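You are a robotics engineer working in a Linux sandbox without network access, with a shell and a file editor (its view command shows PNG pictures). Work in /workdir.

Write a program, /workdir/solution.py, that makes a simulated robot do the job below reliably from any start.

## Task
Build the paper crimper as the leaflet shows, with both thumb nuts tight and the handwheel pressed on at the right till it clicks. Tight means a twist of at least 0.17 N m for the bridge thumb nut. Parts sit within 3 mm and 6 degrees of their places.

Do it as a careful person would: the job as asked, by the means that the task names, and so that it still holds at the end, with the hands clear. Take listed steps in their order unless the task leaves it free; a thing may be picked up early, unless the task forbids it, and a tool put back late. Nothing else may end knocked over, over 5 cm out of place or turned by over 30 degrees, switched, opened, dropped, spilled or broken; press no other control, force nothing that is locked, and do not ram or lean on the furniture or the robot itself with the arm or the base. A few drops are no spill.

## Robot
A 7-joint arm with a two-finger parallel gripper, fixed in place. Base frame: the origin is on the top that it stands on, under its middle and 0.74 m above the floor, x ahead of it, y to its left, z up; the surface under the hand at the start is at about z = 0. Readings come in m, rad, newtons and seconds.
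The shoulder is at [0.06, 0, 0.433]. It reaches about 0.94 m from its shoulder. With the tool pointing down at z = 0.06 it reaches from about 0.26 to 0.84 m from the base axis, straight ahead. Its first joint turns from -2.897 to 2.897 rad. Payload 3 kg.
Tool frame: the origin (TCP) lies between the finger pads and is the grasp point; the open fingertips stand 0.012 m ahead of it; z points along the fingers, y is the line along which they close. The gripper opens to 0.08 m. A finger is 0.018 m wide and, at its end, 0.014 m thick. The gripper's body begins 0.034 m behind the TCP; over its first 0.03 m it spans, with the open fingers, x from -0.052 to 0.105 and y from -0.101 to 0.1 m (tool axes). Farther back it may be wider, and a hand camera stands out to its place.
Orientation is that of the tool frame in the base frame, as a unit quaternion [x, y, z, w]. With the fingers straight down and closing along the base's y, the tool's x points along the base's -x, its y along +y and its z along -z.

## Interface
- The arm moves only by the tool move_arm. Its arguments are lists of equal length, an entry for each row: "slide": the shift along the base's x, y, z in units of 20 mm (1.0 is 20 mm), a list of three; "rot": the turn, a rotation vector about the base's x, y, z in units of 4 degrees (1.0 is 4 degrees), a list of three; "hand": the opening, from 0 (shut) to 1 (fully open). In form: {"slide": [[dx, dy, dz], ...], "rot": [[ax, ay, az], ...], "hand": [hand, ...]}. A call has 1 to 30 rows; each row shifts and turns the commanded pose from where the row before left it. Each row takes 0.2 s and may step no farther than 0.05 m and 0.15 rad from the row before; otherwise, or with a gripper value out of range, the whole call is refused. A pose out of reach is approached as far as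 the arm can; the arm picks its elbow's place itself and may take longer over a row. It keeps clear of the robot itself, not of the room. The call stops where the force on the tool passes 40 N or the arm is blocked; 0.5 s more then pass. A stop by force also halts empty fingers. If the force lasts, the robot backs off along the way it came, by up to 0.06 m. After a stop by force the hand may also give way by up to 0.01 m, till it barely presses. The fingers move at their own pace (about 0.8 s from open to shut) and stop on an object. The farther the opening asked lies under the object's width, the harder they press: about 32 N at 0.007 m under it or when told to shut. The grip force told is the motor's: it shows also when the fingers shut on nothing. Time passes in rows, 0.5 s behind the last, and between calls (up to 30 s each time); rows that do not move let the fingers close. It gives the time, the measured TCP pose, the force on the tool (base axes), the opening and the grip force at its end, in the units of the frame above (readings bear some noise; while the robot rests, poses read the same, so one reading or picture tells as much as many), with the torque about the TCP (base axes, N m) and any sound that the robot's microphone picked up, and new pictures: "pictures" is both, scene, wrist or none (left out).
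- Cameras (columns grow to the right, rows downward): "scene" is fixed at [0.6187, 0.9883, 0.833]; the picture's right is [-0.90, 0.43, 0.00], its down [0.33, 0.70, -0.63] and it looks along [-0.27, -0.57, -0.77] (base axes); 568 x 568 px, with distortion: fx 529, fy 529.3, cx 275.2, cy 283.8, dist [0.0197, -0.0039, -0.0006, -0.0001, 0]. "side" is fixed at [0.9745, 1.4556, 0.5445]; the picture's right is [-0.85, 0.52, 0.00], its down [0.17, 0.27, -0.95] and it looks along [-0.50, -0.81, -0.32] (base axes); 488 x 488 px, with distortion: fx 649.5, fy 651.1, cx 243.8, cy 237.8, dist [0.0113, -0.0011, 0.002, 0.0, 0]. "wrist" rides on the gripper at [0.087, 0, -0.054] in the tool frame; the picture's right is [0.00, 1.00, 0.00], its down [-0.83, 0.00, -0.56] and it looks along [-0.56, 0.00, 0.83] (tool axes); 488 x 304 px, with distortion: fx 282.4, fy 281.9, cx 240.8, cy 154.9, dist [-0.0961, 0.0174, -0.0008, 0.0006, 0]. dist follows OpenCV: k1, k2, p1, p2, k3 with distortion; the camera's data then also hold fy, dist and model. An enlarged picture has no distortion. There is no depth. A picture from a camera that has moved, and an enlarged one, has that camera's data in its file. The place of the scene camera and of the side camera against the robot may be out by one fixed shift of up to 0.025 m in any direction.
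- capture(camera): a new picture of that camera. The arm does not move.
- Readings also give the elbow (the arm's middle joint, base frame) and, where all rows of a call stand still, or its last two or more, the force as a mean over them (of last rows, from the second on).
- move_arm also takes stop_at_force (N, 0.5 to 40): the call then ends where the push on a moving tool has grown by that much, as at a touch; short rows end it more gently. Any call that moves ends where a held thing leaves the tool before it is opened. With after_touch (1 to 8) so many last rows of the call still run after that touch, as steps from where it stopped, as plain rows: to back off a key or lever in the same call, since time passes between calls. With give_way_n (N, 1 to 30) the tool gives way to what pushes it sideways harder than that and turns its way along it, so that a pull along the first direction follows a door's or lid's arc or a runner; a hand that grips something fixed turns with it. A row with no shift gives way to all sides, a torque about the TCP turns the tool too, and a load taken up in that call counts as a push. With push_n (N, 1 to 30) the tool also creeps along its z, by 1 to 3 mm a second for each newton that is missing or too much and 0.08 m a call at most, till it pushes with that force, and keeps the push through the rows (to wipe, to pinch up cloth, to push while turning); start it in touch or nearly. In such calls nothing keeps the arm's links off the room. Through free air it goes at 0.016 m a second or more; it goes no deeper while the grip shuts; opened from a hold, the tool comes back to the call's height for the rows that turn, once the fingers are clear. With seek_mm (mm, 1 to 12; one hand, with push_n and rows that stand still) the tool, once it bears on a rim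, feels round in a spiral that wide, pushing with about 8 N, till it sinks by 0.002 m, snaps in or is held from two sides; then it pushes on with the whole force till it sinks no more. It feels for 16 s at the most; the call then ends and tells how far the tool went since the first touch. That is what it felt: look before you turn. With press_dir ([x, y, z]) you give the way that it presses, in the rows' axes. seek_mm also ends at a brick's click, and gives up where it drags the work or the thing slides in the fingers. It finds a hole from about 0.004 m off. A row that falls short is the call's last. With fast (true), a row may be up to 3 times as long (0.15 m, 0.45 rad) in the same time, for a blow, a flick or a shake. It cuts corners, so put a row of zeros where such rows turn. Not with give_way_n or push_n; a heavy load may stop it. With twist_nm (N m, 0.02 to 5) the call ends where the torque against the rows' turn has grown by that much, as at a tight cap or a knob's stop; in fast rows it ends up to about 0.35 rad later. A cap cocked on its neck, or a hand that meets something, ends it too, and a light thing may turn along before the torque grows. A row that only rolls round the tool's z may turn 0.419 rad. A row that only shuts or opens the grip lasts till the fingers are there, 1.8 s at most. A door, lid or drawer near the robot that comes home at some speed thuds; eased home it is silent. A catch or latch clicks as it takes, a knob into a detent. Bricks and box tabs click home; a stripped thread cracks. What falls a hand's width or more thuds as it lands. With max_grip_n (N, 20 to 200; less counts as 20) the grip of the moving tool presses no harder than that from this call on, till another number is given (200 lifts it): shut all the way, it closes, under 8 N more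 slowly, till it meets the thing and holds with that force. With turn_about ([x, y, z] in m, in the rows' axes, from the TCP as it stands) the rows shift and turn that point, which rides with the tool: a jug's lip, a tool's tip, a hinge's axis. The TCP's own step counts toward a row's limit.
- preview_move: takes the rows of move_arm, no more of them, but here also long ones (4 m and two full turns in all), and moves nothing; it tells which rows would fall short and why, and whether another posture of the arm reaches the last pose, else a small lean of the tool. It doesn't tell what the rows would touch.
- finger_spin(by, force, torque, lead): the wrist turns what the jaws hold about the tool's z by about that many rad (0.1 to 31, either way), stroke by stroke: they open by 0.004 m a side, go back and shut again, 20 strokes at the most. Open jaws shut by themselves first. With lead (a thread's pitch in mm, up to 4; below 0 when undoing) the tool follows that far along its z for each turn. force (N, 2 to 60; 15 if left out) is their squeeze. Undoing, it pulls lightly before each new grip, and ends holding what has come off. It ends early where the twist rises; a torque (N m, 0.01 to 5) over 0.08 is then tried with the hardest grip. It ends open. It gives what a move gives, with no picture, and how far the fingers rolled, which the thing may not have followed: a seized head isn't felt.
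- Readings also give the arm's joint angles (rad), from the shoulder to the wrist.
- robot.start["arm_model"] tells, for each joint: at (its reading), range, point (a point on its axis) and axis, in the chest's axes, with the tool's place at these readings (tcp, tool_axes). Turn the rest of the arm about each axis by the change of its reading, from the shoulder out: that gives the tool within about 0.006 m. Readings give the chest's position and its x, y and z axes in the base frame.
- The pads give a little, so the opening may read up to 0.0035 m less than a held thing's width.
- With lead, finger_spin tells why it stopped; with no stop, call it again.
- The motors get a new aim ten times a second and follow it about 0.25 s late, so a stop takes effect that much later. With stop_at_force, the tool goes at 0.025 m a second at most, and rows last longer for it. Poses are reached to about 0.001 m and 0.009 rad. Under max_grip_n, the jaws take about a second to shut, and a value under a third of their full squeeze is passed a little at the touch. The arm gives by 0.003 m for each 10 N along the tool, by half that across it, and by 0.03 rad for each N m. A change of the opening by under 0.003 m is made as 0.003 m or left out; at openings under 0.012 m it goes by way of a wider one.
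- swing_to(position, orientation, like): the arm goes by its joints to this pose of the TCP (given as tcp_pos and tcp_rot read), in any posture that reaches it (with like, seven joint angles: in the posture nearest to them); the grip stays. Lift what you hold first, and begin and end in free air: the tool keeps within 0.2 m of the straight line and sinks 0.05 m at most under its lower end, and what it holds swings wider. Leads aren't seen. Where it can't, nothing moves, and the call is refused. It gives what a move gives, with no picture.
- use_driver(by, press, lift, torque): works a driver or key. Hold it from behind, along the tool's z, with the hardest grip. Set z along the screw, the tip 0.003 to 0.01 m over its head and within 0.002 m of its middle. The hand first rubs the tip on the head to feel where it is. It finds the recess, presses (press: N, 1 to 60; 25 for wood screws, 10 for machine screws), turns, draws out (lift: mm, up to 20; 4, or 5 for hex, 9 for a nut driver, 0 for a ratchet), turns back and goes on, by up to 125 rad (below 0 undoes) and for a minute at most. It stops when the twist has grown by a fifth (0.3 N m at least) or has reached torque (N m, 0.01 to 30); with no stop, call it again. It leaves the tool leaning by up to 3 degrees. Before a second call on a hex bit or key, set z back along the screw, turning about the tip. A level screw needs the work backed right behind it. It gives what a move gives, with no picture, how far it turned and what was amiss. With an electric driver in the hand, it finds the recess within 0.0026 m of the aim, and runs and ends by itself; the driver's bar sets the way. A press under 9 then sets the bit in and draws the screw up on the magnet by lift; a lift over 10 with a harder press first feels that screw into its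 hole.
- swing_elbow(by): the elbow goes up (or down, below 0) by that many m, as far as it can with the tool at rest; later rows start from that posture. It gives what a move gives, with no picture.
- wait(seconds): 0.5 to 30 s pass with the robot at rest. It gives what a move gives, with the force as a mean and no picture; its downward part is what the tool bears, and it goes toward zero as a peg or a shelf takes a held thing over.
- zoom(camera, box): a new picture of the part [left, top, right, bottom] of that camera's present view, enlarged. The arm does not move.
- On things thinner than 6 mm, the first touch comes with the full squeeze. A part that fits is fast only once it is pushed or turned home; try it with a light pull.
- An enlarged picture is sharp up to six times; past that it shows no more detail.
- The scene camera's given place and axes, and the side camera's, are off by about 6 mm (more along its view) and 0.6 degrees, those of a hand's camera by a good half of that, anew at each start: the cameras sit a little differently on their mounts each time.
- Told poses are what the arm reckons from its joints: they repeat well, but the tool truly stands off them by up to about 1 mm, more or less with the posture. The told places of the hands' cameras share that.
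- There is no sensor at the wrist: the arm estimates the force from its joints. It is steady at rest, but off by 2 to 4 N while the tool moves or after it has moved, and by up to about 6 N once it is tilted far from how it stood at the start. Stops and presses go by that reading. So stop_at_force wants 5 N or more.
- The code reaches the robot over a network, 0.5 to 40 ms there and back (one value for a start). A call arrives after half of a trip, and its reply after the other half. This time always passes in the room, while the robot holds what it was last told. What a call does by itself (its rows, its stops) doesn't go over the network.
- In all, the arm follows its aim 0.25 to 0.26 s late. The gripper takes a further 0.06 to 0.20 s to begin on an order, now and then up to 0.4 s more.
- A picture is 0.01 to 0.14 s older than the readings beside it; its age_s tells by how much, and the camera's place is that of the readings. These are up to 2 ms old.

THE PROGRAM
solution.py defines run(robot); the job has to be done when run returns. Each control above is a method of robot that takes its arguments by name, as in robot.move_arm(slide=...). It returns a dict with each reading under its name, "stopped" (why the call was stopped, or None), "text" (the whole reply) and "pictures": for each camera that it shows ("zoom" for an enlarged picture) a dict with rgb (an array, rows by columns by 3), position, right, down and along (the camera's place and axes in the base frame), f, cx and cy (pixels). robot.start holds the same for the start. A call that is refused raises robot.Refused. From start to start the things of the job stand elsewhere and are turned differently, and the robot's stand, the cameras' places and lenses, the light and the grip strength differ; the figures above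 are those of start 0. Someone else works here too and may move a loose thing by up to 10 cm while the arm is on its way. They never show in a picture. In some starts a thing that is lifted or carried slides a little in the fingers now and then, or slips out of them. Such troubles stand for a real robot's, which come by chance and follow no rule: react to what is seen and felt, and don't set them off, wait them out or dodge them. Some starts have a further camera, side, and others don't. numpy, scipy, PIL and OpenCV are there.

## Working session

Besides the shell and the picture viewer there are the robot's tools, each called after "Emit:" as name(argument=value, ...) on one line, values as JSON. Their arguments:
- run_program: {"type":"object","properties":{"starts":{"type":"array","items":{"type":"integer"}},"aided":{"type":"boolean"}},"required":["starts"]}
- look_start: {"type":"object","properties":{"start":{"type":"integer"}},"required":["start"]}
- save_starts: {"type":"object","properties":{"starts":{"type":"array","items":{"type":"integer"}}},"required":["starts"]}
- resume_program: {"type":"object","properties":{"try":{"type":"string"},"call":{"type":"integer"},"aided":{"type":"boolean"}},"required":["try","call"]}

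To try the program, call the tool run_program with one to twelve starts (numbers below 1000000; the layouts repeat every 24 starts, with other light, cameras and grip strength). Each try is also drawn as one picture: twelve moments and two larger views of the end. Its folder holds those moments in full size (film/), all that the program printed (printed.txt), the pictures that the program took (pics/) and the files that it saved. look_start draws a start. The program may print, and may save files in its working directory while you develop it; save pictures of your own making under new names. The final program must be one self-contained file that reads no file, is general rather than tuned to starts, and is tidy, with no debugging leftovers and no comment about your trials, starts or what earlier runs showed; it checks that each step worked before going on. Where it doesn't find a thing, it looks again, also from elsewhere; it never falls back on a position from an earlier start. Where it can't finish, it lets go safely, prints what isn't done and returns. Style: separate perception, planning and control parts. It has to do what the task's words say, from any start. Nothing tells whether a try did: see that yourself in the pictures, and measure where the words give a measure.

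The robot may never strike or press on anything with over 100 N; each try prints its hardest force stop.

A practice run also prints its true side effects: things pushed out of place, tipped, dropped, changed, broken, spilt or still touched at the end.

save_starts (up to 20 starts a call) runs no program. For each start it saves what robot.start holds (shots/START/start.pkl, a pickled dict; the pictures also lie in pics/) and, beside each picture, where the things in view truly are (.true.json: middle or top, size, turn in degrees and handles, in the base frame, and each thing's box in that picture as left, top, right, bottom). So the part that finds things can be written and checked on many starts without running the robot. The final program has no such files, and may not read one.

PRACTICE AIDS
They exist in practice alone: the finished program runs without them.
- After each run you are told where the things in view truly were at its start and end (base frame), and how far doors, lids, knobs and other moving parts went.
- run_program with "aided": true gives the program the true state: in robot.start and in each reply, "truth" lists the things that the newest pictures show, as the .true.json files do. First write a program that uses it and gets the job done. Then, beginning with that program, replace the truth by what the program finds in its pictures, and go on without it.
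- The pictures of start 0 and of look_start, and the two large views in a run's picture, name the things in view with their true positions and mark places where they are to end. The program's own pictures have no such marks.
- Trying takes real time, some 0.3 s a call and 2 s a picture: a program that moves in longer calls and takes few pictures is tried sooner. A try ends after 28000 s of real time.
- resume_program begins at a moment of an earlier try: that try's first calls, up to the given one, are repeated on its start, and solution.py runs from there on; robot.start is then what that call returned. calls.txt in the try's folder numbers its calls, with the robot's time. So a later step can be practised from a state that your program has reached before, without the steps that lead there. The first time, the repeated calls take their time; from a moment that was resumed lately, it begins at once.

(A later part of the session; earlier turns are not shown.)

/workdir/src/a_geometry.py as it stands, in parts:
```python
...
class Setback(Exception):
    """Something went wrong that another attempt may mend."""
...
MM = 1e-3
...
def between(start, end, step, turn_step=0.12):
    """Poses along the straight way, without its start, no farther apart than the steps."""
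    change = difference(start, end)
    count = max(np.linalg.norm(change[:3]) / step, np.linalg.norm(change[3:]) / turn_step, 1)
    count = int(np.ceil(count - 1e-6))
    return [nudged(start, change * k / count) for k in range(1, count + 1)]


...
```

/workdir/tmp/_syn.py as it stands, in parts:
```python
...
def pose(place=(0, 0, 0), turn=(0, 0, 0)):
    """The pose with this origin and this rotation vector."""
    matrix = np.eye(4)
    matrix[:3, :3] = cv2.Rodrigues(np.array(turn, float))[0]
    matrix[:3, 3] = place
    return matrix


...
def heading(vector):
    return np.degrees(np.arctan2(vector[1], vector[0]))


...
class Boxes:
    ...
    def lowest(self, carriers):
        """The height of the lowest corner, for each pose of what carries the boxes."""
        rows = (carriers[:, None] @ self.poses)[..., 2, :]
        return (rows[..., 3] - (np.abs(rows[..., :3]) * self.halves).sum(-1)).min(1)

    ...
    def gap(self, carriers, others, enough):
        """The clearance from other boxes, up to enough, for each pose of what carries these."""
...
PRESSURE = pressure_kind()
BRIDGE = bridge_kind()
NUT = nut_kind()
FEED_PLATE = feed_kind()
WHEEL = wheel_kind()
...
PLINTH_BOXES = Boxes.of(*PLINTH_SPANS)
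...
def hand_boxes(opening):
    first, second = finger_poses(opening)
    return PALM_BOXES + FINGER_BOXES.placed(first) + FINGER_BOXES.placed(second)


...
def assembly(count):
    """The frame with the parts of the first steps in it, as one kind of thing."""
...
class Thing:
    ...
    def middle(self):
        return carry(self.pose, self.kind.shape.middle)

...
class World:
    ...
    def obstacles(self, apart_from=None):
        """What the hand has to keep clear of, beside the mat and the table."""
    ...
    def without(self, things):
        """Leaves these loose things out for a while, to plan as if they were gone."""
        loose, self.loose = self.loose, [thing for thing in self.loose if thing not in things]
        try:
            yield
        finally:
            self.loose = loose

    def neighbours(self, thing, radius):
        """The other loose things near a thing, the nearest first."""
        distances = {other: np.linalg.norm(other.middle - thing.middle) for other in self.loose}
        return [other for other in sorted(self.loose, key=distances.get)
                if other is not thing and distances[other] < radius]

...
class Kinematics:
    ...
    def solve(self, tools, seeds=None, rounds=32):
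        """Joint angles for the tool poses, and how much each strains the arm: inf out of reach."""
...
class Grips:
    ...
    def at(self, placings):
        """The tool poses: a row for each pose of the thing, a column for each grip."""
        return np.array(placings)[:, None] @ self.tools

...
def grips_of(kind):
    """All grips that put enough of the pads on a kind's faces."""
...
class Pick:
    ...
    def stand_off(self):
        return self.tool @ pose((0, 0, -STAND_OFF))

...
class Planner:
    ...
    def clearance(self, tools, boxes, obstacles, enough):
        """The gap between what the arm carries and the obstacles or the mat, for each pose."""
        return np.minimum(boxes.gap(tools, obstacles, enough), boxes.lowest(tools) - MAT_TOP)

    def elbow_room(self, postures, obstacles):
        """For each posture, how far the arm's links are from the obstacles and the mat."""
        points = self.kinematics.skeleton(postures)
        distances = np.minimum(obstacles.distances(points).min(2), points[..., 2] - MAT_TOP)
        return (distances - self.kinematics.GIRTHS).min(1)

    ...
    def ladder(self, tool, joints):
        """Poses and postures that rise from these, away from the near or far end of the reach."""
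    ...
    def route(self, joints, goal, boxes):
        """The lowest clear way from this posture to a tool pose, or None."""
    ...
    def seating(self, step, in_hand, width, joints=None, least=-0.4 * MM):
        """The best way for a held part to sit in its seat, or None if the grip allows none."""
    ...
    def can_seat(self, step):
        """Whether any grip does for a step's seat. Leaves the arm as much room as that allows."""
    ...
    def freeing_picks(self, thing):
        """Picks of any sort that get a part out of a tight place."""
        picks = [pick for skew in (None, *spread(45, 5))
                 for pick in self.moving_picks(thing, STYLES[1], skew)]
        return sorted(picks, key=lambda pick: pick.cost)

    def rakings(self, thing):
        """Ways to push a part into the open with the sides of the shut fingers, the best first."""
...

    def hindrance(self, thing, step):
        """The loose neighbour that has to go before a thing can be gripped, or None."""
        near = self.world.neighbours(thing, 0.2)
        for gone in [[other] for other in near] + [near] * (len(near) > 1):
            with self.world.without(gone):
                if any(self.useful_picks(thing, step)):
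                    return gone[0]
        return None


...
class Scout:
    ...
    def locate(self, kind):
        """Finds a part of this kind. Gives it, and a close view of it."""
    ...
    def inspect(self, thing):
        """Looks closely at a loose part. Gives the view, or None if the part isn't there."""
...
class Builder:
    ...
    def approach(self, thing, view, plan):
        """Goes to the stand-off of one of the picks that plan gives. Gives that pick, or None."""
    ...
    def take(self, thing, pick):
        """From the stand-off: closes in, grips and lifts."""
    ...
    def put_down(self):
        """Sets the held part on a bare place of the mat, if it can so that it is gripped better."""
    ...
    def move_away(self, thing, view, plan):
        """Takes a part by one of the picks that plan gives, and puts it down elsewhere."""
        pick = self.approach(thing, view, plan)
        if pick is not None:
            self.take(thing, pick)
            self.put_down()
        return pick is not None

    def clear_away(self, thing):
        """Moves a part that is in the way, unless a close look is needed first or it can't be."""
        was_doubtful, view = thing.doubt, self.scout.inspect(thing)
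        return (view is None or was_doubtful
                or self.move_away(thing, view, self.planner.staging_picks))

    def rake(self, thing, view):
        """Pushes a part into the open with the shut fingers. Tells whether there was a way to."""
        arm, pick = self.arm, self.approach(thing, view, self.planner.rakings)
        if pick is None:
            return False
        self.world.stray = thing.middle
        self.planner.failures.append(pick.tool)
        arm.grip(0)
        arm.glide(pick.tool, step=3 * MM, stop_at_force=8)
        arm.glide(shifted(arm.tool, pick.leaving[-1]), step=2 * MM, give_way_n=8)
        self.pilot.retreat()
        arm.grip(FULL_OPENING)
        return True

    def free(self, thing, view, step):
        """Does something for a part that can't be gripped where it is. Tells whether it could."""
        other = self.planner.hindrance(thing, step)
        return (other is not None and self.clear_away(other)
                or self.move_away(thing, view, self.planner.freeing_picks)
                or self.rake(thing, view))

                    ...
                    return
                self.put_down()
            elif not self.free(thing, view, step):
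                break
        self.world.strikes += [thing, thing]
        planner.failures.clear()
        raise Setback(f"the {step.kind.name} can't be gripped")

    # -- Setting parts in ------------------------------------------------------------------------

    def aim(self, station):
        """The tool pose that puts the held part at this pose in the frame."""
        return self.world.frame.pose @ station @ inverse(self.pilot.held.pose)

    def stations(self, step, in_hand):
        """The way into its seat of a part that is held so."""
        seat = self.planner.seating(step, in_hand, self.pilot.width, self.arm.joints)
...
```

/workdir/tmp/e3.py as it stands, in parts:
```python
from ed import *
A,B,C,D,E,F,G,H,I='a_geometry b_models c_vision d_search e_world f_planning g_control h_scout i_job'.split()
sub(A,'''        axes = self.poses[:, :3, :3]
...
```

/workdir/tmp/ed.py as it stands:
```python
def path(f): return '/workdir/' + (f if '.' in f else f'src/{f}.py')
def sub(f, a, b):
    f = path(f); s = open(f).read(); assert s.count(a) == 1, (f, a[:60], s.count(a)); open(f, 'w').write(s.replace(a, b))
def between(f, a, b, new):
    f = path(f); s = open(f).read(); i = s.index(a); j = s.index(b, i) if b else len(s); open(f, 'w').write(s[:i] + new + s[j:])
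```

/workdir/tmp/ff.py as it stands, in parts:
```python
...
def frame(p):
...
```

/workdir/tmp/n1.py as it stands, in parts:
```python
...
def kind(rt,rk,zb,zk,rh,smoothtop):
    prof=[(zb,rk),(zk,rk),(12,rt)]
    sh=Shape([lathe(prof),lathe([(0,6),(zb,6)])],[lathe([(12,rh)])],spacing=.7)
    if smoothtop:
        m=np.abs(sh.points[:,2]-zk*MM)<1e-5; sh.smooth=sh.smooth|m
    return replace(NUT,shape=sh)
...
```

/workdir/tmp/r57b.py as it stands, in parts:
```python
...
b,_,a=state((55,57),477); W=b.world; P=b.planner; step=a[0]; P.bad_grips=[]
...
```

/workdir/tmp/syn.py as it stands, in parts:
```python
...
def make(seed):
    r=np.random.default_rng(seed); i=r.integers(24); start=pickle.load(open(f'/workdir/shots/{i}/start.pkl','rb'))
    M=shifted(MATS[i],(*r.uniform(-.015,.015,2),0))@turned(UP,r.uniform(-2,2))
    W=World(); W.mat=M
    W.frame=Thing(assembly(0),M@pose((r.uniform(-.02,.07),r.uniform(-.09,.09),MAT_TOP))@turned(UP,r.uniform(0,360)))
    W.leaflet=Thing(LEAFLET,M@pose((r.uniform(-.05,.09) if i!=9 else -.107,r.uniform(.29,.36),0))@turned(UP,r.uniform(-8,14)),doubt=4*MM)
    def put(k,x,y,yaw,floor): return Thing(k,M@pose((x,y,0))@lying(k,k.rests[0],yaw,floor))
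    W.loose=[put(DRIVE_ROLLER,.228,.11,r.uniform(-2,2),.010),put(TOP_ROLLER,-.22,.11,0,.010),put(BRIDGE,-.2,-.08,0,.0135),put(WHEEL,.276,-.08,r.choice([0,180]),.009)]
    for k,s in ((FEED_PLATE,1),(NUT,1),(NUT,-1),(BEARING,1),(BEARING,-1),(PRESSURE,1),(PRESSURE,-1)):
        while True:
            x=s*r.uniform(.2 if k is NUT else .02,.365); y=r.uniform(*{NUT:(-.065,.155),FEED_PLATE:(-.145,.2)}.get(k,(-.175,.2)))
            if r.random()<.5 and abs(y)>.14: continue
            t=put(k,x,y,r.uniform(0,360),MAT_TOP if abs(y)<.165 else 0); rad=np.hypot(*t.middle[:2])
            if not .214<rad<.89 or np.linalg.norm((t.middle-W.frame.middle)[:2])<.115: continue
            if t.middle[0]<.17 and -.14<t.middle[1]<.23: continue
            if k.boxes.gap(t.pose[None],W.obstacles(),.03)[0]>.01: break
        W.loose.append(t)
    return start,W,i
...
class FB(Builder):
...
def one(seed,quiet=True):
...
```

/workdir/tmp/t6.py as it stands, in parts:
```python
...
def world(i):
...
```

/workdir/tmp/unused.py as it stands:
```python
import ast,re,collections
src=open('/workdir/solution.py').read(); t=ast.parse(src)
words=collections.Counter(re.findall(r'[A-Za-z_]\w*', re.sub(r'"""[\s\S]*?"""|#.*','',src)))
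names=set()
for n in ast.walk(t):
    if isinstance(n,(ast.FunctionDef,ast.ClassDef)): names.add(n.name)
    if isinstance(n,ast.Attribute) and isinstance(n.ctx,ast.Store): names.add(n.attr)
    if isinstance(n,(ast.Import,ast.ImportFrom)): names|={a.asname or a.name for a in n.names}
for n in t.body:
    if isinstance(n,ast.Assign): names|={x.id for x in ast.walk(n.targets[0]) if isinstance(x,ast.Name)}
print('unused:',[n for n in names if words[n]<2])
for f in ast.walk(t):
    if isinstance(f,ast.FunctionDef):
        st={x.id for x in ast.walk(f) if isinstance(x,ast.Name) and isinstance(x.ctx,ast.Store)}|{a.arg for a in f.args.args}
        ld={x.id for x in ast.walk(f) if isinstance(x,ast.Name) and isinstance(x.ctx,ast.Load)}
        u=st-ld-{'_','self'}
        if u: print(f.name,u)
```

```bash
cd /workdir && sed -n 225,360p src/b_models.py
```

```text
def roller_kind(name, colour, right_end, twins):
    """A fluted roller along x with the given profiles of shaft at its right end."""
    left_end = [(-62, 4.4), (-61.4, 4.95), (-41.8, 4.95)]
    profiles = [[(-41.8, 13.7), (41.8, 13.7)], left_end, *right_end]
    shape = Shape([lathe(profile, along_x=True) for profile in profiles], spacing=1.2)
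    boxes = Boxes.of((-42, 42, -14, 14, -14, 14), (-62, right_end[-1][-1][0], -5, 5, -5, 5))
    return Kind(name, colour, shape, boxes, [UP], twins, AXIS_X, 4 * MM, {1: 28})


def bearing_kind():
    solids = []
    for x0, x1, half in [(-4.95, 4.95, 9.95), (4.95, 8, 14), (-8, -4.95, 14)]:
        solids += [cuboid(x0, x1, -half, half, 0, 17.4), *fork(x0, x1, half, 17.4, 25.9, 28, 7.2)]
    return Kind("white bearing block", "bright", Shape(solids, spacing=0.8),
                Boxes.of((-8, 8, -14, 14, 0, 28)), [UP, AXIS_X, AXIS_Y, -UP], [HALF_TURN],
                widths={0: 16, 1: 28}, waist=(0, 0, 14))


def pressure_kind():
    solids = [cuboid(-5, 5, -9.9, 9.9, 0, 16)]
    solids += [cuboid(5 * s, 8 * s, -14, 14, 0, 16) for s in SIDES]
    flips = [at_mm(z=16) @ turned(axis, 180) for axis in (AXIS_X, AXIS_Y)]
    return Kind("black pressure block", "black", Shape(solids, spacing=0.7),
                Boxes.of((-8, 8, -14, 14, 0, 16)), [UP, AXIS_X, AXIS_Y], [HALF_TURN, *flips],
                widths={0: 16, 1: 28}, waist=(0, 0, 8))


def bridge_kind():
    plate = np.concatenate([rounded(66, 27, 6.8, z) for z in (0, 7)])
    holes = [lathe([(z, 3)], (s * POST_X, s * STUD_Y, 0)) for s in SIDES for z in (0, 7)]
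    return Kind("silver bridge", "bright", Shape([plate], holes, spacing=1.2),
                Boxes.of((-66, 66, -27, 27, 0, 7)), [UP, -UP], [HALF_TURN], stand=7.5 * MM,
                widths={1: 54}, waist=(0, 0, 3.5))


def nut_kind():
    solids = [lathe([(2.4, 11.95), (12, 11.55)]), lathe([(0, 7), (2.4, 7)])]
    shape = Shape(solids, [lathe([(z, 3.2)]) for z in (0, 12)], spacing=0.7)
    return Kind("thumb nut", "gold", shape, Boxes.of((-12, 12, -12, 12, 0, 12)), [UP, AXIS_X, -UP],
                [], UP, widths={1: 24.5}, waist=(0, 0, 7))


def feed_kind():
    solids = [cuboid(-28, 28, -30, 30, 15.5, 19.3), cuboid(-12, 12, -5, 5, 0, 15.5)]
    solids += [cuboid(25 * s, 28 * s, -30, 30, 19.3, 25) for s in SIDES]
    boxes = Boxes.of((-28, 28, -30, 30, 15.5, 25), (-12, 12, -5, 5, 0, 15.5))
    lines = [stack((19.3, x - 0.3, x + 0.3, -27.5, 27.5))[[0, 1, 3, 2]] for x in (-19.05, 0, 19.05)]
    tipped = unit(np.array([0, 15.5, 25]))
    return Kind("feed plate", "black", Shape(solids, lines, 1.2), boxes, [UP, tipped, -UP],
                [HALF_TURN], widths={0: 56, 1: 60}, waist=(0, 0, 20))


def wheel_kind():
    disc = lathe([(-4, 23), (-2, 24.7), (10, 24.7), (12, 23)], along_x=True)
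    hub = lathe([(-12, 10), (-4, 10)], along_x=True)
    shape = Shape([disc, hub], [lathe([(-12, 4.2)], along_x=True)])
    boxes = Boxes.of((-4, 12, -25, 25, -25, 25), (-12, -4, -10, 10, -10, 10))
    return Kind("handwheel", "black", shape, boxes, [UP, -AXIS_X, AXIS_X], [], AXIS_X, 3 * MM,
                {1: 50}, (4, 0, 0))


FRAME = frame_kind()
DRIVE_ROLLER = roller_kind("silver drive roller", "bright",
                           [[(41.8, 4.95), (66, 4.95)], [(66, 4), (75, 4), (78, 3)]], [])
TOP_ROLLER = roller_kind("gold top roller", "gold", [[(41.8, 4.95), (61.4, 4.95), (62, 4.4)]],
                         [HALF_TURN])
BEARING = bearing_kind()
PRESSURE = pressure_kind()
BRIDGE = bridge_kind()
NUT = nut_kind()
FEED_PLATE = feed_kind()
WHEEL = wheel_kind()
PART_KINDS = [BRIDGE, DRIVE_ROLLER, TOP_ROLLER, FEED_PLATE, WHEEL, NUT, BEARING, PRESSURE]

# The mat, with the rails and stands that are fixed on it, the leaflet on its +y side, and the tub
# and two walls around it.
MAT_SPAN = (-380, 380, -160, 160, 0, 6)
MAT = Kind("mat", "blue", Shape([cuboid(*MAT_SPAN)], spacing=8), Boxes.of(MAT_SPAN), [UP])
RAIL_SPANS = [(150, 188, y - 2.5, y + 2.5, 6, 22) for y in (-88, -66)]
STAND_BOXES = Boxes.of(*RAIL_SPANS).grown(2 * MM) + Boxes.of(
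    (190, 250, 98, 122, 6, 15), (-250, -190, 98, 122, 6, 15), (-240, -160, -100, -60, 6, 15),
    (272, 288, -96.5, -63.5, 6, 14))
RAIL_BODY = Body([cuboid(*span) for span in RAIL_SPANS])
SURROUNDINGS = Boxes.of((465, 800, 80, 500, 0, 200), (-1200, -665, -1500, 1500, 0, 1500),
                        (-1200, 1500, 560, 1200, 0, 1500))
LEAFLET_STRIP = Boxes.of((-320, 320, 210, 560, 0, 270))     # kept clear of while it isn't found

# The leaflet leans back from its lower edge. It is found by the red patches of its drawings,
# and measured by the lines that are ruled between them.
LEAFLET_FACE = at_mm(0, -95, 2) @ turned(AXIS_X, 60)
LEAFLET_PATCHES = MM * np.array([
    (-150, 207), (-46, 203), (55, 201), (156, 201), (-148, 112), (-47, 111), (54, 111),
    (150, 104), (-186, 22), (-19, 30), (96, 25), (148, 25)])
LEAFLET_LINES = MM * np.concatenate([grid(spread(200, 8), (8, 95.5, 183, 270.5), [0]),
                                     grid(spread(202, 101), range(100, 270, 5), [0]),
                                     grid((-202, -101, 50.5, 202), range(12, 92, 5), [0])])
LEAFLET = Kind("leaflet", "bright",
               Shape([prism_x(-210, 210, [(-96, 0), (58, 265), (97, 0)])], spacing=9),
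               Boxes.of((-210, 210, 0, 305, -60, 0)).placed(LEAFLET_FACE)
               + Boxes.of((-210, 210, 55, 97, 0, 265)), [UP])

# The robot's own plinth, column and post, in the base frame.
PLINTH_SPANS = [(-150, 150, -125, 215, 68, 102), (-100, 125, -75, 75, 0, 330),
                (-210, -100, 120, 220, 100, 1200)]
PLINTH_BOXES = Boxes.of(*PLINTH_SPANS)
PLINTH_BODY = Body([cuboid(*span) for span in PLINTH_SPANS])

# The hand, in the tool frame. A finger is given as it stands with the jaws shut.
FULL_OPENING = 0.08
PLAY = 10 * MM        # how much wider than a thing the jaws open
POINTING_DOWN = turned(AXIS_Y, 180)
FINGERTIP = 12 * MM
PAD_HALF = 9 * MM
FINGER_BODY = Body([stack((11, -9.5, 9.5, 0.1, 14.5), (-8, -10, 10, 0.1, 16),
                          (-24, -12, 12, 0.1, 27), (-36, -12, 12, 0.1, 27))])
FINGER_BOXES = Boxes.of((-9, 9, 0, 14, -8, 12), (-10, 10, 0, 21, -18, -8),
                        (-10.5, 10.5, 0, 26, -34, -18))
CAMERA_BOXES = (
    Boxes.of((-28, 28, -6, 6, -6, 6)).placed(at_mm(56, 0, -83.5) @ turned(AXIS_Y, -25.6))
    + Boxes.of((-14, 14, -14, 14, -14, 14)).placed(at_mm(94, 0, -66) @ turned(AXIS_Y, -34)))
PALM_BOXES = Boxes.of((-22, 22, -102, 102, -52, -34), (-27, 27, -102, 102, -78, -52),
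                      (-32, 32, -102, 102, -105, -78), (-52, -20, -17, 17, -88, -48),
                      (-44, 44, -48, 96, -210, -105), (-52, 52, -52, 52, -290, -170)) + CAMERA_BOXES


def finger_poses(opening):
    return [side @ pose((0, opening / 2, 0)) for side in (np.eye(4), HALF_TURN)]


def hand_boxes(opening):
    first, second = finger_poses(opening)
    return PALM_BOXES + FINGER_BOXES.placed(first) + FINGER_BOXES.placed(second)


@dataclass(eq=False)
```

```bash
cd /workdir/tmp && cat > t4.py <<'EOF'
from syn import *
def desc2(T): return f"yaw{heading(T[:3,1]):.0f} p{np.degrees(np.arcsin(T[2,0])):.0f} r{np.degrees(np.arcsin(T[2,1])):.0f} at{np.round(T[:3,3]*1e3)}"
start,W,i=make(33); P=Planner(start,W); W.done=5; W.frame.kind=assembly(5)
th=[t for t in W.loose if t.kind is PRESSURE and t.middle[0]<.3][0]
W.loose=[t for t in W.loose if t.kind in (BRIDGE,WHEEL,FEED_PLATE,NUT)]+[th]
g=grips_of(PRESSURE); T=g.at([th.pose])[0]; ob=W.obstacles(th)
lean,roll=1+T[:,2,2],T[:,2,1]**2; ok=(lean<.6)&(roll<.52); print(ok.sum())
for fam in np.unique(g.families[ok]):
    k=np.flatnonzero(ok&(g.families==fam)); hand=hand_boxes(g.openings[k[0]])
    low=hand.lowest(T[k]); gap=hand.gap(T[k],ob,.02); q,st=P.kinematics.solve(T[k]); er=P.elbow_room(q,ob)
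    print(desc2(T[k[0]]),f'w{g.widths[k[0]]*1e3:.0f}',len(k),'low',(low>1.5e-3).sum(),'gap',(gap>1.5e-3).sum(),round(gap.max()*1e3),'ik',np.isfinite(st).sum(),'elb',round(er.max()*1e3),'all',((low>1.5e-3)&(gap>1.5e-3)&np.isfinite(st)&(er>.007)).sum(),q[0].round(2))
EOF
python t4.py
```

```text
5644
yaw153 p0 r0 at[241. -54.   8.] w16 111 low 69 gap 0 -13 ik 0 elb -6 all 0 [-0.18  0.77 -0.13  2.97 -0.2  -0.51 -1.21]
yaw153 p10 r0 at[240. -54.   5.] w16 111 low 59 gap 0 -14 ik 0 elb -7 all 0 [ 0.08  0.83 -0.06  2.95  0.23 -0.51 -1.26]
yaw153 p20 r0 at[240. -55.   3.] w16 111 low 50 gap 0 -14 ik 109 elb -7 all 0 [ 0.49  0.94 -0.28  2.92  0.06 -0.45 -0.86]
yaw153 p30 r0 at[240. -56.   1.] w16 112 low 44 gap 0 -43 ik 112 elb 38 all 0 [ 0.74  0.95 -0.37  2.87  0.02 -0.22 -0.67]
yaw153 p40 r0 at[239. -57.  -2.] w16 114 low 40 gap 0 -89 ik 114 elb -34 all 0 [ 0.9   0.97 -0.43  2.81 -0.05  0.02 -0.52]
yaw153 p50 r0 at[238. -59.  -3.] w16 116 low 40 gap 0 -100 ik 116 elb -50 all 0 [ 0.97  1.   -0.44  2.72 -0.14  0.26 -0.39]
yaw153 p60 r0 at[237. -61.  -5.] w16 116 low 2 gap 0 -94 ik 116 elb -70 all 0 [ 0.97  1.04 -0.41  2.62 -0.21  0.49 -0.29]
yaw153 p-60 r0 at[237. -61.  21.] w16 116 low 0 gap 0 -21 ik 116 elb 47 all 0 [-1.92  1.04  0.49  2.75  0.28  0.36 -2.85]
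yaw153 p-50 r0 at[238. -59.  19.] w16 116 low 0 gap 0 -28 ik 116 elb 22 all 0 [-1.89  1.03  0.52  2.84  0.17  0.1  -2.71]
yaw153 p-40 r0 at[239. -57.  18.] w16 114 low 0 gap 0 -34 ik 114 elb 61 all 0 [-0.31  0.74 -0.25  2.75  1.82  0.91 -3.58]
yaw153 p-30 r0 at[240. -56.  16.] w16 112 low 44 gap 0 -29 ik 112 elb 64 all 0 [-1.52  1.01  0.39  2.95 -0.11 -0.4  -2.25]
yaw153 p-20 r0 at[240. -55.  13.] w16 111 low 50 gap 0 -25 ik 0 elb -13 all 0 [-1.36  0.97  0.48  2.97  0.2  -0.51 -2.29]
yaw153 p-10 r0 at[240. -54.  11.] w16 111 low 59 gap 0 -19 ik 0 elb -1 all 0 [-0.96  0.85  0.37  2.97  0.21 -0.51 -1.98]
yaw-27 p0 r0 at[227. -81.   8.] w16 111 low 69 gap 0 -26 ik 0 elb -6 all 0 [-0.4   0.76 -0.07  2.97 -0.12 -0.51  1.7 ]
yaw-27 p10 r0 at[227. -81.   5.] w16 111 low 59 gap 0 -22 ik 0 elb -1 all 0 [-1.06  0.85  0.32  2.97  0.15 -0.51  1.07]
yaw-27 p20 r0 at[227. -80.   3.] w16 111 low 50 gap 0 -25 ik 0 elb -13 all 0 [-1.35  0.98  0.33  2.93 -0.   -0.51  0.91]
yaw-27 p30 r0 at[228. -79.   1.] w16 112 low 44 gap 0 -29 ik 112 elb 76 all 0 [-1.58  1.02  0.36  2.9  -0.09 -0.34  0.79]
yaw-27 p40 r0 at[229. -78.  -2.] w16 114 low 40 gap 0 -31 ik 114 elb 72 all 0 [-1.79  1.05  0.46  2.84  0.11 -0.1   0.51]
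yaw-27 p50 r0 at[229. -76.  -3.] w16 116 low 40 gap 0 -21 ik 116 elb 22 all 0 [-1.89  1.07  0.45  2.77  0.11  0.14  0.43]
yaw-27 p60 r0 at[230. -74.  -5.] w16 116 low 2 gap 0 -13 ik 116 elb 47 all 0 [-1.92  1.1   0.44  2.67  0.2   0.38  0.32]
yaw-27 p-60 r0 at[230. -74.  21.] w16 116 low 0 gap 0 -94 ik 116 elb -70 all 0 [ 1.65  1.32 -0.55  2.63  0.95  0.73  2.01]
yaw-27 p-50 r0 at[229. -76.  19.] w16 116 low 0 gap 0 -100 ik 116 elb -70 all 0 [ 1.33  1.12 -0.46  2.74  0.86  0.36  2.01]
yaw-27 p-40 r0 at[229. -78.  18.] w16 114 low 0 gap 0 -89 ik 114 elb -49 all 0 [ 0.96  0.98 -0.33  2.83  0.71  0.01  2.01]
yaw-27 p-30 r0 at[228. -79.  16.] w16 112 low 44 gap 0 -43 ik 112 elb -31 all 0 [ 0.6   0.92 -0.22  2.91  0.51 -0.29  2.01]
yaw-27 p-20 r0 at[227. -80.  13.] w16 111 low 50 gap 0 -21 ik 102 elb -24 all 0 [ 0.31  0.91 -0.2   2.95  0.25 -0.51  2.01]
yaw-27 p-10 r0 at[227. -81.  11.] w16 111 low 59 gap 0 -23 ik 0 elb -11 all 0 [ 0.1   0.83 -0.25  2.97 -0.04 -0.51  2.01]
yaw-117 p0 r0 at[220. -61.   8.] w28 107 low 65 gap 0 -30 ik 0 elb -8 all 0 [-0.32  0.8  -0.06  2.97 -0.09 -0.51 -2.95]
yaw-117 p10 r0 at[221. -61.   5.] w28 102 low 50 gap 0 -19 ik 0 elb -3 all 0 [-0.04  0.76 -0.28  2.97 -0.32 -0.51 -2.64]
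yaw-117 p20 r0 at[221. -61.   3.] w28 101 low 44 gap 0 -35 ik 0 elb 14 all 0 [ 0.52  0.82 -0.5   2.97 -0.31 -0.51 -2.22]
yaw-117 p30 r0 at[222. -62.   1.] w28 104 low 41 gap 0 -73 ik 0 elb -70 all 0 [ 1.4   1.17 -0.51  2.97 -0.07 -0.51 -1.44]
yaw-117 p40 r0 at[224. -62.  -2.] w28 106 low 39 gap 0 -106 ik 0 elb -70 all 0 [ 2.55  1.58 -0.19  2.97 -0.2  -0.51 -0.05]
yaw-117 p50 r0 at[225. -63.  -3.] w28 105 low 35 gap 0 -130 ik 0 elb -70 all 0 [ 2.68  1.64 -0.11  2.94 -0.18 -0.51  0.08]
yaw-117 p60 r0 at[227. -64.  -5.] w28 104 low 3 gap 0 -127 ik 104 elb -70 all 0 [ 2.57  1.6   0.03  2.87  0.35 -0.3  -0.36]
yaw-117 p-60 r0 at[227. -64.  21.] w28 104 low 0 gap 0 -52 ik 104 elb 47 all 0 [-0.45  0.81  0.03  2.48  0.03  0.91 -3.12]
yaw-117 p-50 r0 at[225. -63.  19.] w28 105 low 0 gap 0 -49 ik 105 elb 43 all 0 [-0.46  0.73  0.04  2.61  0.03  0.67 -3.12]
yaw-117 p-40 r0 at[224. -62.  18.] w28 106 low 0 gap 0 -47 ik 106 elb 34 all 0 [-0.46  0.69  0.04  2.73  0.02  0.42 -3.11]
yaw-117 p-30 r0 at[222. -62.  16.] w28 104 low 41 gap 0 -47 ik 104 elb 22 all 0 [-0.46  0.68  0.04  2.83  0.01  0.15 -3.09]
yaw-117 p-20 r0 at[221. -61.  13.] w28 101 low 44 gap 0 -48 ik 101 elb 6 all 0 [-0.44  0.73  0.03  2.91 -0.   -0.15 -3.08]
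yaw-117 p-10 r0 at[221. -61.  11.] w28 102 low 50 gap 0 -39 ik 102 elb 1 all 0 [-0.42  0.83  0.03  2.96  0.02 -0.48 -3.08]
yaw63 p0 r0 at[247. -74.   8.] w28 107 low 65 gap 0 -30 ik 0 elb -8 all 0 [-0.27  0.77 -0.13  2.96 -0.2  -0.51  0.27]
yaw63 p10 r0 at[247. -74.   5.] w28 102 low 50 gap 0 -39 ik 102 elb 1 all 0 [-0.41  0.8   0.01  2.9  -0.   -0.39  0.07]
yaw63 p20 r0 at[246. -74.   3.] w28 101 low 44 gap 0 -48 ik 101 elb 6 all 0 [-0.44  0.74  0.03  2.83 -0.   -0.08  0.06]
yaw63 p30 r0 at[245. -73.   1.] w28 104 low 41 gap 0 -47 ik 104 elb 22 all 0 [-0.45  0.73  0.04  2.74  0.01  0.19  0.04]
yaw63 p40 r0 at[244. -73.  -2.] w28 106 low 39 gap 0 -47 ik 106 elb 34 all 0 [-0.46  0.76  0.04  2.63  0.02  0.45  0.03]
yaw63 p50 r0 at[242. -72.  -3.] w28 105 low 35 gap 0 -49 ik 105 elb 43 all 0 [-0.45  0.82  0.03  2.51  0.02  0.69  0.02]
yaw63 p60 r0 at[240. -71.  -5.] w28 104 low 3 gap 0 -52 ik 104 elb 47 all 0 [-0.45  0.9   0.03  2.38  0.02  0.91  0.02]
yaw63 p-60 r0 at[240. -71.  21.] w28 104 low 0 gap 0 -125 ik 47 elb -70 all 0 [ 2.24  1.66  0.15  2.81  1.1  -0.51  2.01]
yaw63 p-50 r0 at[242. -72.  19.] w28 105 low 0 gap 0 -130 ik 0 elb -70 all 0 [ 2.17  1.59  0.09  2.84  0.97 -0.51  2.01]
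yaw63 p-40 r0 at[244. -73.  18.] w28 106 low 0 gap 0 -106 ik 0 elb -70 all 0 [ 2.02  1.4  -0.06  2.97  0.67 -0.51  2.01]
yaw63 p-30 r0 at[245. -73.  16.] w28 104 low 41 gap 0 -73 ik 0 elb -70 all 0 [ 1.24  1.08 -0.68  2.97 -0.25 -0.51  1.56]
yaw63 p-20 r0 at[246. -74.  13.] w28 101 low 44 gap 0 -35 ik 0 elb 14 all 0 [ 0.28  0.72 -0.47  2.97 -0.33 -0.51  0.7 ]
yaw63 p-10 r0 at[247. -74.  11.] w28 102 low 50 gap 0 -21 ik 0 elb -3 all 0 [-0.07  0.71 -0.31  2.97 -0.36 -0.51  0.48]
```

```bash
cd /workdir/tmp && cat > t5.py <<'EOF'
from syn import *
def desc2(T): return f"yaw{heading(T[:3,1]):.0f} p{np.degrees(np.arcsin(T[2,0])):.0f} r{np.degrees(np.arcsin(T[2,1])):.0f} at{np.round(T[:3,3]*1e3)}"
for seed in (36,51):
    start,W,i=make(seed); P=Planner(start,W); th=W.loose[0]
    W.loose=W.loose[:4]
    H=P.handling; got=[]
    def h(tools,*a,**k): got.append(tools[0]); return H(tools,*a,**k)
    P.handling=h
    r=P.rakings(th); print(seed,len(r),'leaf',np.round(W.leaflet.pose[:3,3]*1e3),round(heading(W.leaflet.pose[:3,0])))
    T=got[0]; hand=hand_boxes(0); ob=W.obstacles(th)
    low=hand.lowest(T); gap=hand.gap(T,ob,.02); q,st=P.kinematics.solve(T); er=P.elbow_room(q,ob); lean=1+T[:,2,2]
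    print(len(T),'low',(low>.0075).sum(),'gap',(gap>1.5e-3).sum(),'ik',np.isfinite(st).sum(),'elb',(er>.007).sum(), 'gap&ik',((gap>1.5e-3)&np.isfinite(st)).sum())
    gp=hand.gap(T,PLINTH_BOXES,.02)
    sc=np.where(np.isfinite(st)&(lean<.6)&(low>.0075),np.minimum(gap,er),-1)
    for k in np.argsort(-sc)[:8]: print('  ',desc2(T[k]),f'low{low[k]*1e3:.0f} gap{gap[k]*1e3:.1f} plinth{gp[k]*1e3:.1f} elb{er[k]*1e3:.0f} st{st[k]:.1f}',q[k].round(2))
EOF
python t5.py
```

```text
36 7 leaf [ -73. -353.    0.] 88
784 low 638 gap 18 ik 414 elb 180 gap&ik 18
   yaw89 p65 r0 at[162. -15.  49.] low22 gap13.7 plinth13.7 elb93 st0.1 [-0.03  0.75 -0.03  2.66 -0.03  0.86 -0.01]
   yaw89 p65 r0 at[157. -15.  46.] low19 gap12.0 plinth12.6 elb91 st0.1 [-0.03  0.76 -0.03  2.67 -0.03  0.85 -0.01]
   yaw89 p60 r0 at[158. -15.  47.] low26 gap11.7 plinth11.7 elb98 st0.3 [-0.03  0.71 -0.03  2.73 -0.03  0.74 -0.01]
   yaw89 p60 r0 at[153. -15.  44.] low23 gap11.7 plinth11.7 elb93 st0.3 [-0.03  0.73 -0.03  2.74 -0.03  0.73 -0.01]
   yaw89 p55 r0 at[157. -15.  47.] low32 gap10.8 plinth10.8 elb81 st0.5 [-0.02  0.68 -0.04  2.79 -0.03  0.63 -0.02]
   yaw89 p55 r0 at[152. -15.  44.] low29 gap8.9 plinth8.9 elb76 st0.5 [-0.02  0.69 -0.04  2.8  -0.03  0.61 -0.02]
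   yaw-91 p-45 r-0 at[152. -15.  45.] low9 gap7.1 plinth7.1 elb41 st1.1 [-0.02  0.64 -0.05  2.92 -0.02  0.38 -3.17]
   yaw-91 p-40 r-0 at[151. -15.  45.] low17 gap4.5 plinth4.5 elb22 st1.5 [-0.09  0.63 -0.05  2.97 -0.21  0.25 -3.05]
51 9 leaf [ -67. -368.    0.] 91
784 low 638 gap 18 ik 427 elb 176 gap&ik 18
   yaw90 p65 r0 at[162. -33.  49.] low22 gap13.8 plinth13.8 elb91 st0.1 [-0.03  0.75 -0.07  2.66 -0.07  0.87 -0.03]
   yaw90 p65 r0 at[157. -33.  46.] low19 gap12.0 plinth12.8 elb90 st0.1 [-0.03  0.76 -0.07  2.66 -0.07  0.85 -0.03]
   yaw90 p60 r0 at[153. -33.  44.] low23 gap11.9 plinth11.9 elb93 st0.3 [-0.03  0.73 -0.08  2.73 -0.07  0.73 -0.03]
   yaw90 p60 r0 at[158. -33.  47.] low26 gap11.9 plinth11.9 elb98 st0.2 [-0.03  0.71 -0.08  2.73 -0.07  0.75 -0.03]
   yaw90 p55 r0 at[157. -33.  47.] low32 gap11.0 plinth11.0 elb81 st0.5 [-0.02  0.68 -0.09  2.79 -0.07  0.63 -0.04]
   yaw90 p55 r0 at[152. -33.  44.] low29 gap9.2 plinth9.2 elb76 st0.5 [-0.02  0.69 -0.09  2.79 -0.07  0.61 -0.04]
   yaw-90 p-45 r-0 at[152. -33.  45.] low9 gap7.5 plinth7.5 elb42 st1.1 [-0.01  0.64 -0.11  2.91 -0.05  0.38 -3.2 ]
   yaw-90 p-40 r-0 at[151. -33.  45.] low17 gap4.7 plinth4.7 elb22 st1.5 [-0.01  0.63 -0.11  2.97 -0.06  0.24 -3.2 ]
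```

```bash
cd /workdir/tmp && cat > t5.py <<'EOF'
from syn import *
def desc2(T): return f"yaw{heading(T[:3,1]):.0f} p{np.degrees(np.arcsin(T[2,0])):.0f} r{np.degrees(np.arcsin(T[2,1])):.0f} at{np.round(T[:3,3]*1e3)}"
for seed in (36,51):
    start,W,i=make(seed); P=Planner(start,W); th=W.loose[0]
    r=P.rakings(th); print(seed,len(r))
    q0=np.array(start['joint angles'])
    for p in r:
        q,st=P.kinematics.solve(p.stand_off[None])
        print('  ',desc2(p.tool),P.route(q0,p.stand_off,hand_boxes(.08)) is not None,P.route(q0,p.stand_off,hand_boxes(0)) is not None,st, P.clearance(p.stand_off[None],hand_boxes(.08),W.obstacles(),.03), len(P.ladder(p.stand_off,q[0])[0]))
    for o in W.neighbours(th,.3):
        with W.without([o]): print(o.kind.name,np.round(o.middle*1e3),len(P.rakings(th)))
EOF
python t5.py
```

```text
36 0
black pressure block [208. -63.  14.] 5
thumb nut [251.  13.  12.] 0
white bearing block [265. -86.  20.] 0
handwheel [354.  35.  34.] 0
feed plate [ 118. -211.   18.] 0
51 0
feed plate [ 226. -119.   18.] 9
black pressure block [266.  36.  14.] 0
thumb nut [285.   0.  12.] 0
handwheel [355.  14.  34.] 0
white bearing block [ 142. -231.   20.] 0
```

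```bash
cd /workdir/tmp && cat > e1.py <<'EOF'
from ed import *
between('f_planning','    def hindrance(self, thing, step):',None,'''    def last_resorts(self, thing):
        return self.rakings(thing) or self.freeing_picks(thing)

    def hindrance(self, thing, plan):
        """The loose neighbour that has to go before plan gives a pick of a thing, or None."""
        near = self.world.neighbours(thing, 0.2)
        for gone in [[other] for other in near] + [near] * (len(near) > 1):
            with self.world.without(gone):
                if any(plan(thing)):
                    return gone[0]
        return None


''')
between('i_job','    def clear_away(self, thing):','    def rake(','')
between('i_job','    def free(self, thing, view, step):','    # -- Setting parts in','''    def free(self, thing, view):
        """Gets a part out of a tight place in any way. Tells whether there was a way to."""
        return self.move_away(thing, view, self.planner.freeing_picks) or self.rake(thing, view)

    def make_room(self, thing, plan):
        """Sees to a neighbour that leaves plan no pick of a part. Tells whether it could."""
        other = self.planner.hindrance(thing, plan)
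        if other is None:
            return False
        was_doubtful, view = other.doubt, self.scout.inspect(other)
        return (view is None or was_doubtful
                or self.move_away(other, view, self.planner.staging_picks) or self.free(other, view))

    def fetch(self, step):
        """Gets the step's part into the jaws, with a grip that lets it go into its seat."""
        planner = self.planner
        if not planner.can_seat(step):
            raise Setback(f"the seat of the {step.kind.name} is out of reach")
        plan = partial(planner.useful_picks, step=step)
        for _ in range(6):
            thing, view = self.scout.locate(step.kind)
            pick = self.approach(thing, view, plan)
            if pick is not None:
                self.take(thing, pick)
                if planner.seating(step, pick.in_hand, pick.width, least=0.5 * MM) is not None:
                    return
                self.put_down()
            elif not (self.make_room(thing, plan) or self.free(thing, view)
                      or self.make_room(thing, planner.last_resorts)):
                break
        self.world.strikes += [thing, thing]
        planner.failures.clear()
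        raise Setback(f"the {step.kind.name} can't be gripped")

''')
EOF
python e1.py; sed -n 1,40p ../src/a_geometry.py; awk 'length>100' ../src/*.py
```

```text
"""Builds the paper crimper as its leaflet shows.

The program has six parts: geometry, models of the things, perception (model edges fitted to
pictures), planning (reach, clearance, grips and routes), control of the arm, and the job itself.
Poses are 4 x 4 matrices in metres; the models are written in millimetres.
"""
import itertools
from contextlib import contextmanager, suppress
from dataclasses import dataclass, field, replace
from functools import cache, cached_property
from typing import NamedTuple

import cv2
import numpy as np
from scipy.linalg import block_diag, eigvalsh
from scipy.spatial import ConvexHull
from scipy.spatial.transform import Rotation


class Setback(Exception):
    """Something went wrong that another attempt may mend."""


# ================================================================================================
# Geometry
# ================================================================================================

MM = 1e-3
AXIS_X, AXIS_Y, UP = np.eye(3)
SIDES = (1, -1)


def unit(vectors):
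    return vectors / np.maximum(np.linalg.norm(vectors, axis=-1, keepdims=True), 1e-12)


def pose(place=(0, 0, 0), turn=(0, 0, 0)):
    """The pose with this origin and this rotation vector."""
    matrix = np.eye(4)
    matrix[:3, :3] = cv2.Rodrigues(np.array(turn, float))[0]
                or self.move_away(other, view, self.planner.staging_picks) or self.free(other, view))
```

```bash
cd /workdir/tmp && cat > e1.py <<'EOF'
from ed import *
sub('a_geometry','from functools import cache, cached_property','from functools import cache, cached_property, partial')
sub('i_job','''        return (view is None or was_doubtful
                or self.move_away(other, view, self.planner.staging_picks) or self.free(other, view))
''','''        if view is None or was_doubtful:          # it may not be in the way after all
            return True
        return self.move_away(other, view, self.planner.staging_picks) or self.free(other, view)
''')
sub('tmp/syn.py','r=np.random.default_rng(seed); i=r.integers(24);','r=np.random.default_rng(seed); i=r.integers(24); i=9 if 1000<=seed<2000 else i;')
EOF
python e1.py; awk 'length>100' ../src/*.py; (timeout 570 python syn.py 36 51 33 1000 1001 1002 1003 1004 1005 1006 > s1.txt &  timeout 570 python syn.py 1007:1020 > s2.txt; wait); cat s1.txt s2.txt
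```

```text
36 L9 takes 13 78s FAIL 8 thumb nut at [[220.0, -483.0]] frame [ 275. -202.] -77 {'there is no place for the black pressure block.': 1, 'raked silver drive roller': 2, 'the seat of the thumb nut is out of reach.': 5}
51 L9 takes 14 54s  {'raked silver drive roller': 1, 'there is no place for the silver drive roller.': 1}
33 L21 takes 5 26s FAIL 5 black pressure block at [[234.0, -67.0]] frame [ 485. -294.] -88 {"the black pressure block can't be gripped.": 5}
1000 L9 takes 13 38s  {'raked silver drive roller': 1, 'there is no place for the silver drive roller.': 1}
1001 L9 takes 14 45s  {'raked silver drive roller': 2}
1007 L9 takes 11 202s FAIL 8 thumb nut at [[275.0, -481.0]] frame [ 218. -218.] -108 {'raked silver drive roller': 1, 'the seat of the thumb nut is out of reach.': 5}
1008 L9 takes 11 41s FAIL 8 thumb nut at [[298.0, -473.0]] frame [ 223. -199.] -123 {'raked silver drive roller': 2, 'the seat of the thumb nut is out of reach.': 5}
1009 L9 takes 11 40s FAIL 8 thumb nut at [[275.0, -622.0]] frame [ 256. -215.] -67 {'raked silver drive roller': 2, 'the seat of the thumb nut is out of reach.': 5}
1010 L9 takes 7 43s FAIL 5 black pressure block at [[91.0, -195.0]] frame [ 233. -189.] -120 {'raked silver drive roller': 2, "the black pressure block can't be gripped.": 6}
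1011 L9 takes 14 41s  {'raked silver drive roller': 1, 'there is no place for the silver drive roller.': 1}
1012 L9 takes 9 43s FAIL 8 thumb nut at [[346.0, -585.0]] frame [ 259. -240.] -60 {'raked silver drive roller': 1, 'there is no place for the silver drive roller.': 1, 'the seat of the thumb nut is out of reach.': 5}
```

```bash
cd /workdir && pgrep -af "syn.py"; awk 'length>100' src/*.py; python tmp/unused.py; diff -r bak/src9 src | head -150; cat tmp/s1.txt tmp/s2.txt | cut -c1-200
```

```text
unused: ['persistent_id', '__getattr__', 'persistent_load', 'reducer_override', 'os', '__len__', 'LEAFLET_BODY', '__add__', '__getitem__']
_wrap_fit {'t0'}
persistent_id {'s'}
reducer_override {'s'}
persistent_load {'s'}
g {'t0'}
diff -r bak/src9/a_geometry.py src/a_geometry.py
10c10
< from functools import cache, cached_property
---
> from functools import cache, cached_property, partial
diff -r bak/src9/f_planning.py src/f_planning.py
8c8
< ARM_ROOM = 7 * MM         # between the arm's links and anything else
---
> ARM_ROOMS = (7 * MM, 2 * MM, -3 * MM)     # for the arm's links, beyond the doubt in things' places
235a236
>         self.arm_room = ARM_ROOMS[0]  # less only where the present step's seat calls for it
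254c255
<         return self.elbow_room(postures, self.world.obstacles()).min() > ARM_ROOM
---
>         return self.elbow_room(postures, self.world.obstacles()).min() > self.arm_room
287c288
<         if not np.isfinite(strain[0]) or self.elbow_room(goal_joints, obstacles)[0] < ARM_ROOM:
---
>         if not np.isfinite(strain[0]) or self.elbow_room(goal_joints, obstacles) < self.arm_room:
305c306
<             needed_by_arm = min(elbow_room, ARM_ROOM + room)
---
>             needed_by_arm = min(elbow_room, self.arm_room + room)
368c369
<             cramped = np.where(room < ARM_ROOM, np.inf, 3 * ramp(room, 0.035, ARM_ROOM))
---
>             cramped = np.where(room < self.arm_room, np.inf, 3 * ramp(room, 0.035, self.arm_room))
381c382,383
<         return np.isfinite(strain).all() and self.elbow_room(postures, obstacles).min() > ARM_ROOM
---
>         room = self.elbow_room(postures, obstacles).min()
>         return np.isfinite(strain).all() and room > self.arm_room
449a452,464
>     def can_seat(self, step):
>         """Whether any grip does for a step's seat. Leaves the arm as much room as that allows."""
>         grips = grips_of(step.kind)
>         grips = grips[grips.best_of_families(grips.costs, 6 * MM)]
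>         with self.world.without(self.world.loose):
>             for self.arm_room in ARM_ROOMS:
>                 costs = self.seat_costs(step, grips, 0.6 * MM)[1].min(0) + grips.costs
>                 for grip in grips[grips.best_of_families(costs)]:
>                     seat = self.seating(step, inverse(grip.tools), grip.widths, least=0.5 * MM)
>                     if seat is not None:
>                         return True
>         return False
> 
575,576c590,594
<     def hindrance(self, thing, step):
<         """The loose neighbour that has to go before a thing can be gripped, or None."""
---
>     def last_resorts(self, thing):
>         return self.rakings(thing) or self.freeing_picks(thing)
> 
>     def hindrance(self, thing, plan):
>         """The loose neighbour that has to go before plan gives a pick of a thing, or None."""
580c598
<                 if any(self.useful_picks(thing, step)):
---
>                 if any(plan(thing)):
diff -r bak/src9/i_job.py src/i_job.py
94,99d93
<     def clear_away(self, thing):
<         """Moves a part that is in the way, unless a close look is needed first or it can't be."""
<         was_doubtful, view = thing.doubt, self.scout.inspect(thing)
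<         return (view is None or was_doubtful
<                 or self.move_away(thing, view, self.planner.staging_picks))
< 
114,119c108,120
<     def free(self, thing, view, step):
<         """Does something for a part that can't be gripped where it is. Tells whether it could."""
<         other = self.planner.hindrance(thing, step)
<         return (other is not None and self.clear_away(other)
<                 or self.move_away(thing, view, self.planner.freeing_picks)
<                 or self.rake(thing, view))
---
>     def free(self, thing, view):
>         """Gets a part out of a tight place in any way. Tells whether there was a way to."""
>         return self.move_away(thing, view, self.planner.freeing_picks) or self.rake(thing, view)
> 
>     def make_room(self, thing, plan):
>         """Sees to a neighbour that leaves plan no pick of a part. Tells whether it could."""
>         other = self.planner.hindrance(thing, plan)
>         if other is None:
>             return False
>         was_doubtful, view = other.doubt, self.scout.inspect(other)
>         if view is None or was_doubtful:          # it may not be in the way after all
>             return True
>         return self.move_away(other, view, self.planner.staging_picks) or self.free(other, view)
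123a125,127
>         if not planner.can_seat(step):
>             raise Setback(f"the seat of the {step.kind.name} is out of reach")
>         plan = partial(planner.useful_picks, step=step)
126c130
<             pick = self.approach(thing, view, lambda part: planner.useful_picks(part, step))
---
>             pick = self.approach(thing, view, plan)
132c136,137
<             elif not self.free(thing, view, step):
---
>             elif not (self.make_room(thing, plan) or self.free(thing, view)
>                       or self.make_room(thing, planner.last_resorts)):
36 L9 takes 13 78s FAIL 8 thumb nut at [[220.0, -483.0]] frame [ 275. -202.] -77 {'there is no place for the black pressure block.': 1, 'raked silver drive roller': 2, 'the seat of the thumb nut is ou
51 L9 takes 14 54s  {'raked silver drive roller': 1, 'there is no place for the silver drive roller.': 1}
33 L21 takes 5 26s FAIL 5 black pressure block at [[234.0, -67.0]] frame [ 485. -294.] -88 {"the black pressure block can't be gripped.": 5}
1000 L9 takes 13 38s  {'raked silver drive roller': 1, 'there is no place for the silver drive roller.': 1}
1001 L9 takes 14 45s  {'raked silver drive roller': 2}
1007 L9 takes 11 202s FAIL 8 thumb nut at [[275.0, -481.0]] frame [ 218. -218.] -108 {'raked silver drive roller': 1, 'the seat of the thumb nut is out of reach.': 5}
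1008 L9 takes 11 41s FAIL 8 thumb nut at [[298.0, -473.0]] frame [ 223. -199.] -123 {'raked silver drive roller': 2, 'the seat of the thumb nut is out of reach.': 5}
1009 L9 takes 11 40s FAIL 8 thumb nut at [[275.0, -622.0]] frame [ 256. -215.] -67 {'raked silver drive roller': 2, 'the seat of the thumb nut is out of reach.': 5}
1010 L9 takes 7 43s FAIL 5 black pressure block at [[91.0, -195.0]] frame [ 233. -189.] -120 {'raked silver drive roller': 2, "the black pressure block can't be gripped.": 6}
1011 L9 takes 14 41s  {'raked silver drive roller': 1, 'there is no place for the silver drive roller.': 1}
1012 L9 takes 9 43s FAIL 8 thumb nut at [[346.0, -585.0]] frame [ 259. -240.] -60 {'raked silver drive roller': 1, 'there is no place for the silver drive roller.': 1, 'the seat of the thumb nut is ou
```

```bash
cd /workdir/tmp && cat > t3.py <<'EOF'
from syn import *
def desc2(T): return f"yaw{heading(T[:3,1]):.0f} p{np.degrees(np.arcsin(T[2,0])):.0f} r{np.degrees(np.arcsin(T[2,1])):.0f} at{np.round(T[:3,3]*1e3)}"
for name in ('approach','rake','free','put_down','make_room'):
    def wrap(name):
        f=getattr(FB,name)
        def g(s,*a):
            t0=time.process_time(); r=f(s,*a)
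            if time.process_time()-t0>3 or not r and name!='put_down': print('  ',s.world.done,name,a[0].kind.name if a else '',np.round(a[0].middle*1e3) if a else '',getattr(a[-1],'__name__','') if len(a)>1 else '', '->',desc2(r.tool) if isinstance(r,Pick) else r,f'{time.process_time()-t0:.0f}s room {s.planner.arm_room}',flush=True)
            return r
        setattr(FB,name,g)
    wrap(name)
import syn
syn.ATTEMPTS=3
for seed in map(int,sys.argv[1:]):
    W=make(seed)[1]; print(seed,'frame',np.round(W.frame.middle*1e3),round(heading(W.frame.pose[:3,0])))
    b=one(seed,False)
EOF
(timeout 300 python t3.py 1002 > s1.txt & timeout 300 python t3.py 1013 > s2.txt; wait); cut -c1-170 s1.txt s2.txt
```

```text
1002 frame [ 266. -236.   65.] 158
   0 approach silver drive roller [164. -20.  24.]  -> None 1s room 0.007
   0 make_room silver drive roller [164. -20.  24.]  -> False 3s room 0.007
   0 approach silver drive roller [164. -20.  24.] freeing_picks -> None 3s room 0.007
raked silver drive roller
   0 free silver drive roller [196. -20.  24.]  -> True 3s room 0.007
   0 approach silver drive roller [196. -20.  24.]  -> None 1s room 0.007
   0 make_room silver drive roller [196. -20.  24.]  -> False 3s room 0.007
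   0 approach silver drive roller [196. -20.  24.] freeing_picks -> None 3s room 0.007
raked silver drive roller
   0 free silver drive roller [228. -20.  24.]  -> True 3s room 0.007
   0 approach silver drive roller [228. -20.  24.]  -> None 1s room 0.007
   0 make_room silver drive roller [228. -20.  24.]  -> False 3s room 0.007
   0 approach silver drive roller [228. -20.  24.] freeing_picks -> yaw45 p30 r0 at[228. -30.  27.] 4s room 0.007
   0 free silver drive roller [228. -20.  24.]  -> True 4s room 0.007
   7 approach thumb nut [305. -23.  12.]  -> None 159s room 0.007
1013 frame [ 314. -204.   65.] -81
   0 approach silver drive roller [154. -22.  24.]  -> None 1s room 0.007
   0 make_room silver drive roller [154. -22.  24.]  -> False 3s room 0.007
   0 approach silver drive roller [154. -22.  24.] freeing_picks -> None 3s room 0.007
raked silver drive roller
   0 free silver drive roller [186. -22.  24.]  -> True 3s room 0.007
   0 approach silver drive roller [186. -22.  24.]  -> None 1s room 0.007
   0 make_room silver drive roller [186. -22.  24.]  -> False 3s room 0.007
   0 approach silver drive roller [186. -22.  24.] freeing_picks -> None 3s room 0.007
raked silver drive roller
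   0 free silver drive roller [218. -21.  24.]  -> True 3s room 0.007
   0 approach silver drive roller [218. -21.  24.]  -> None 1s room 0.007
   0 make_room silver drive roller [218. -21.  24.]  -> False 3s room 0.007
   0 free silver drive roller [218. -21.  24.]  -> True 3s room 0.007
```

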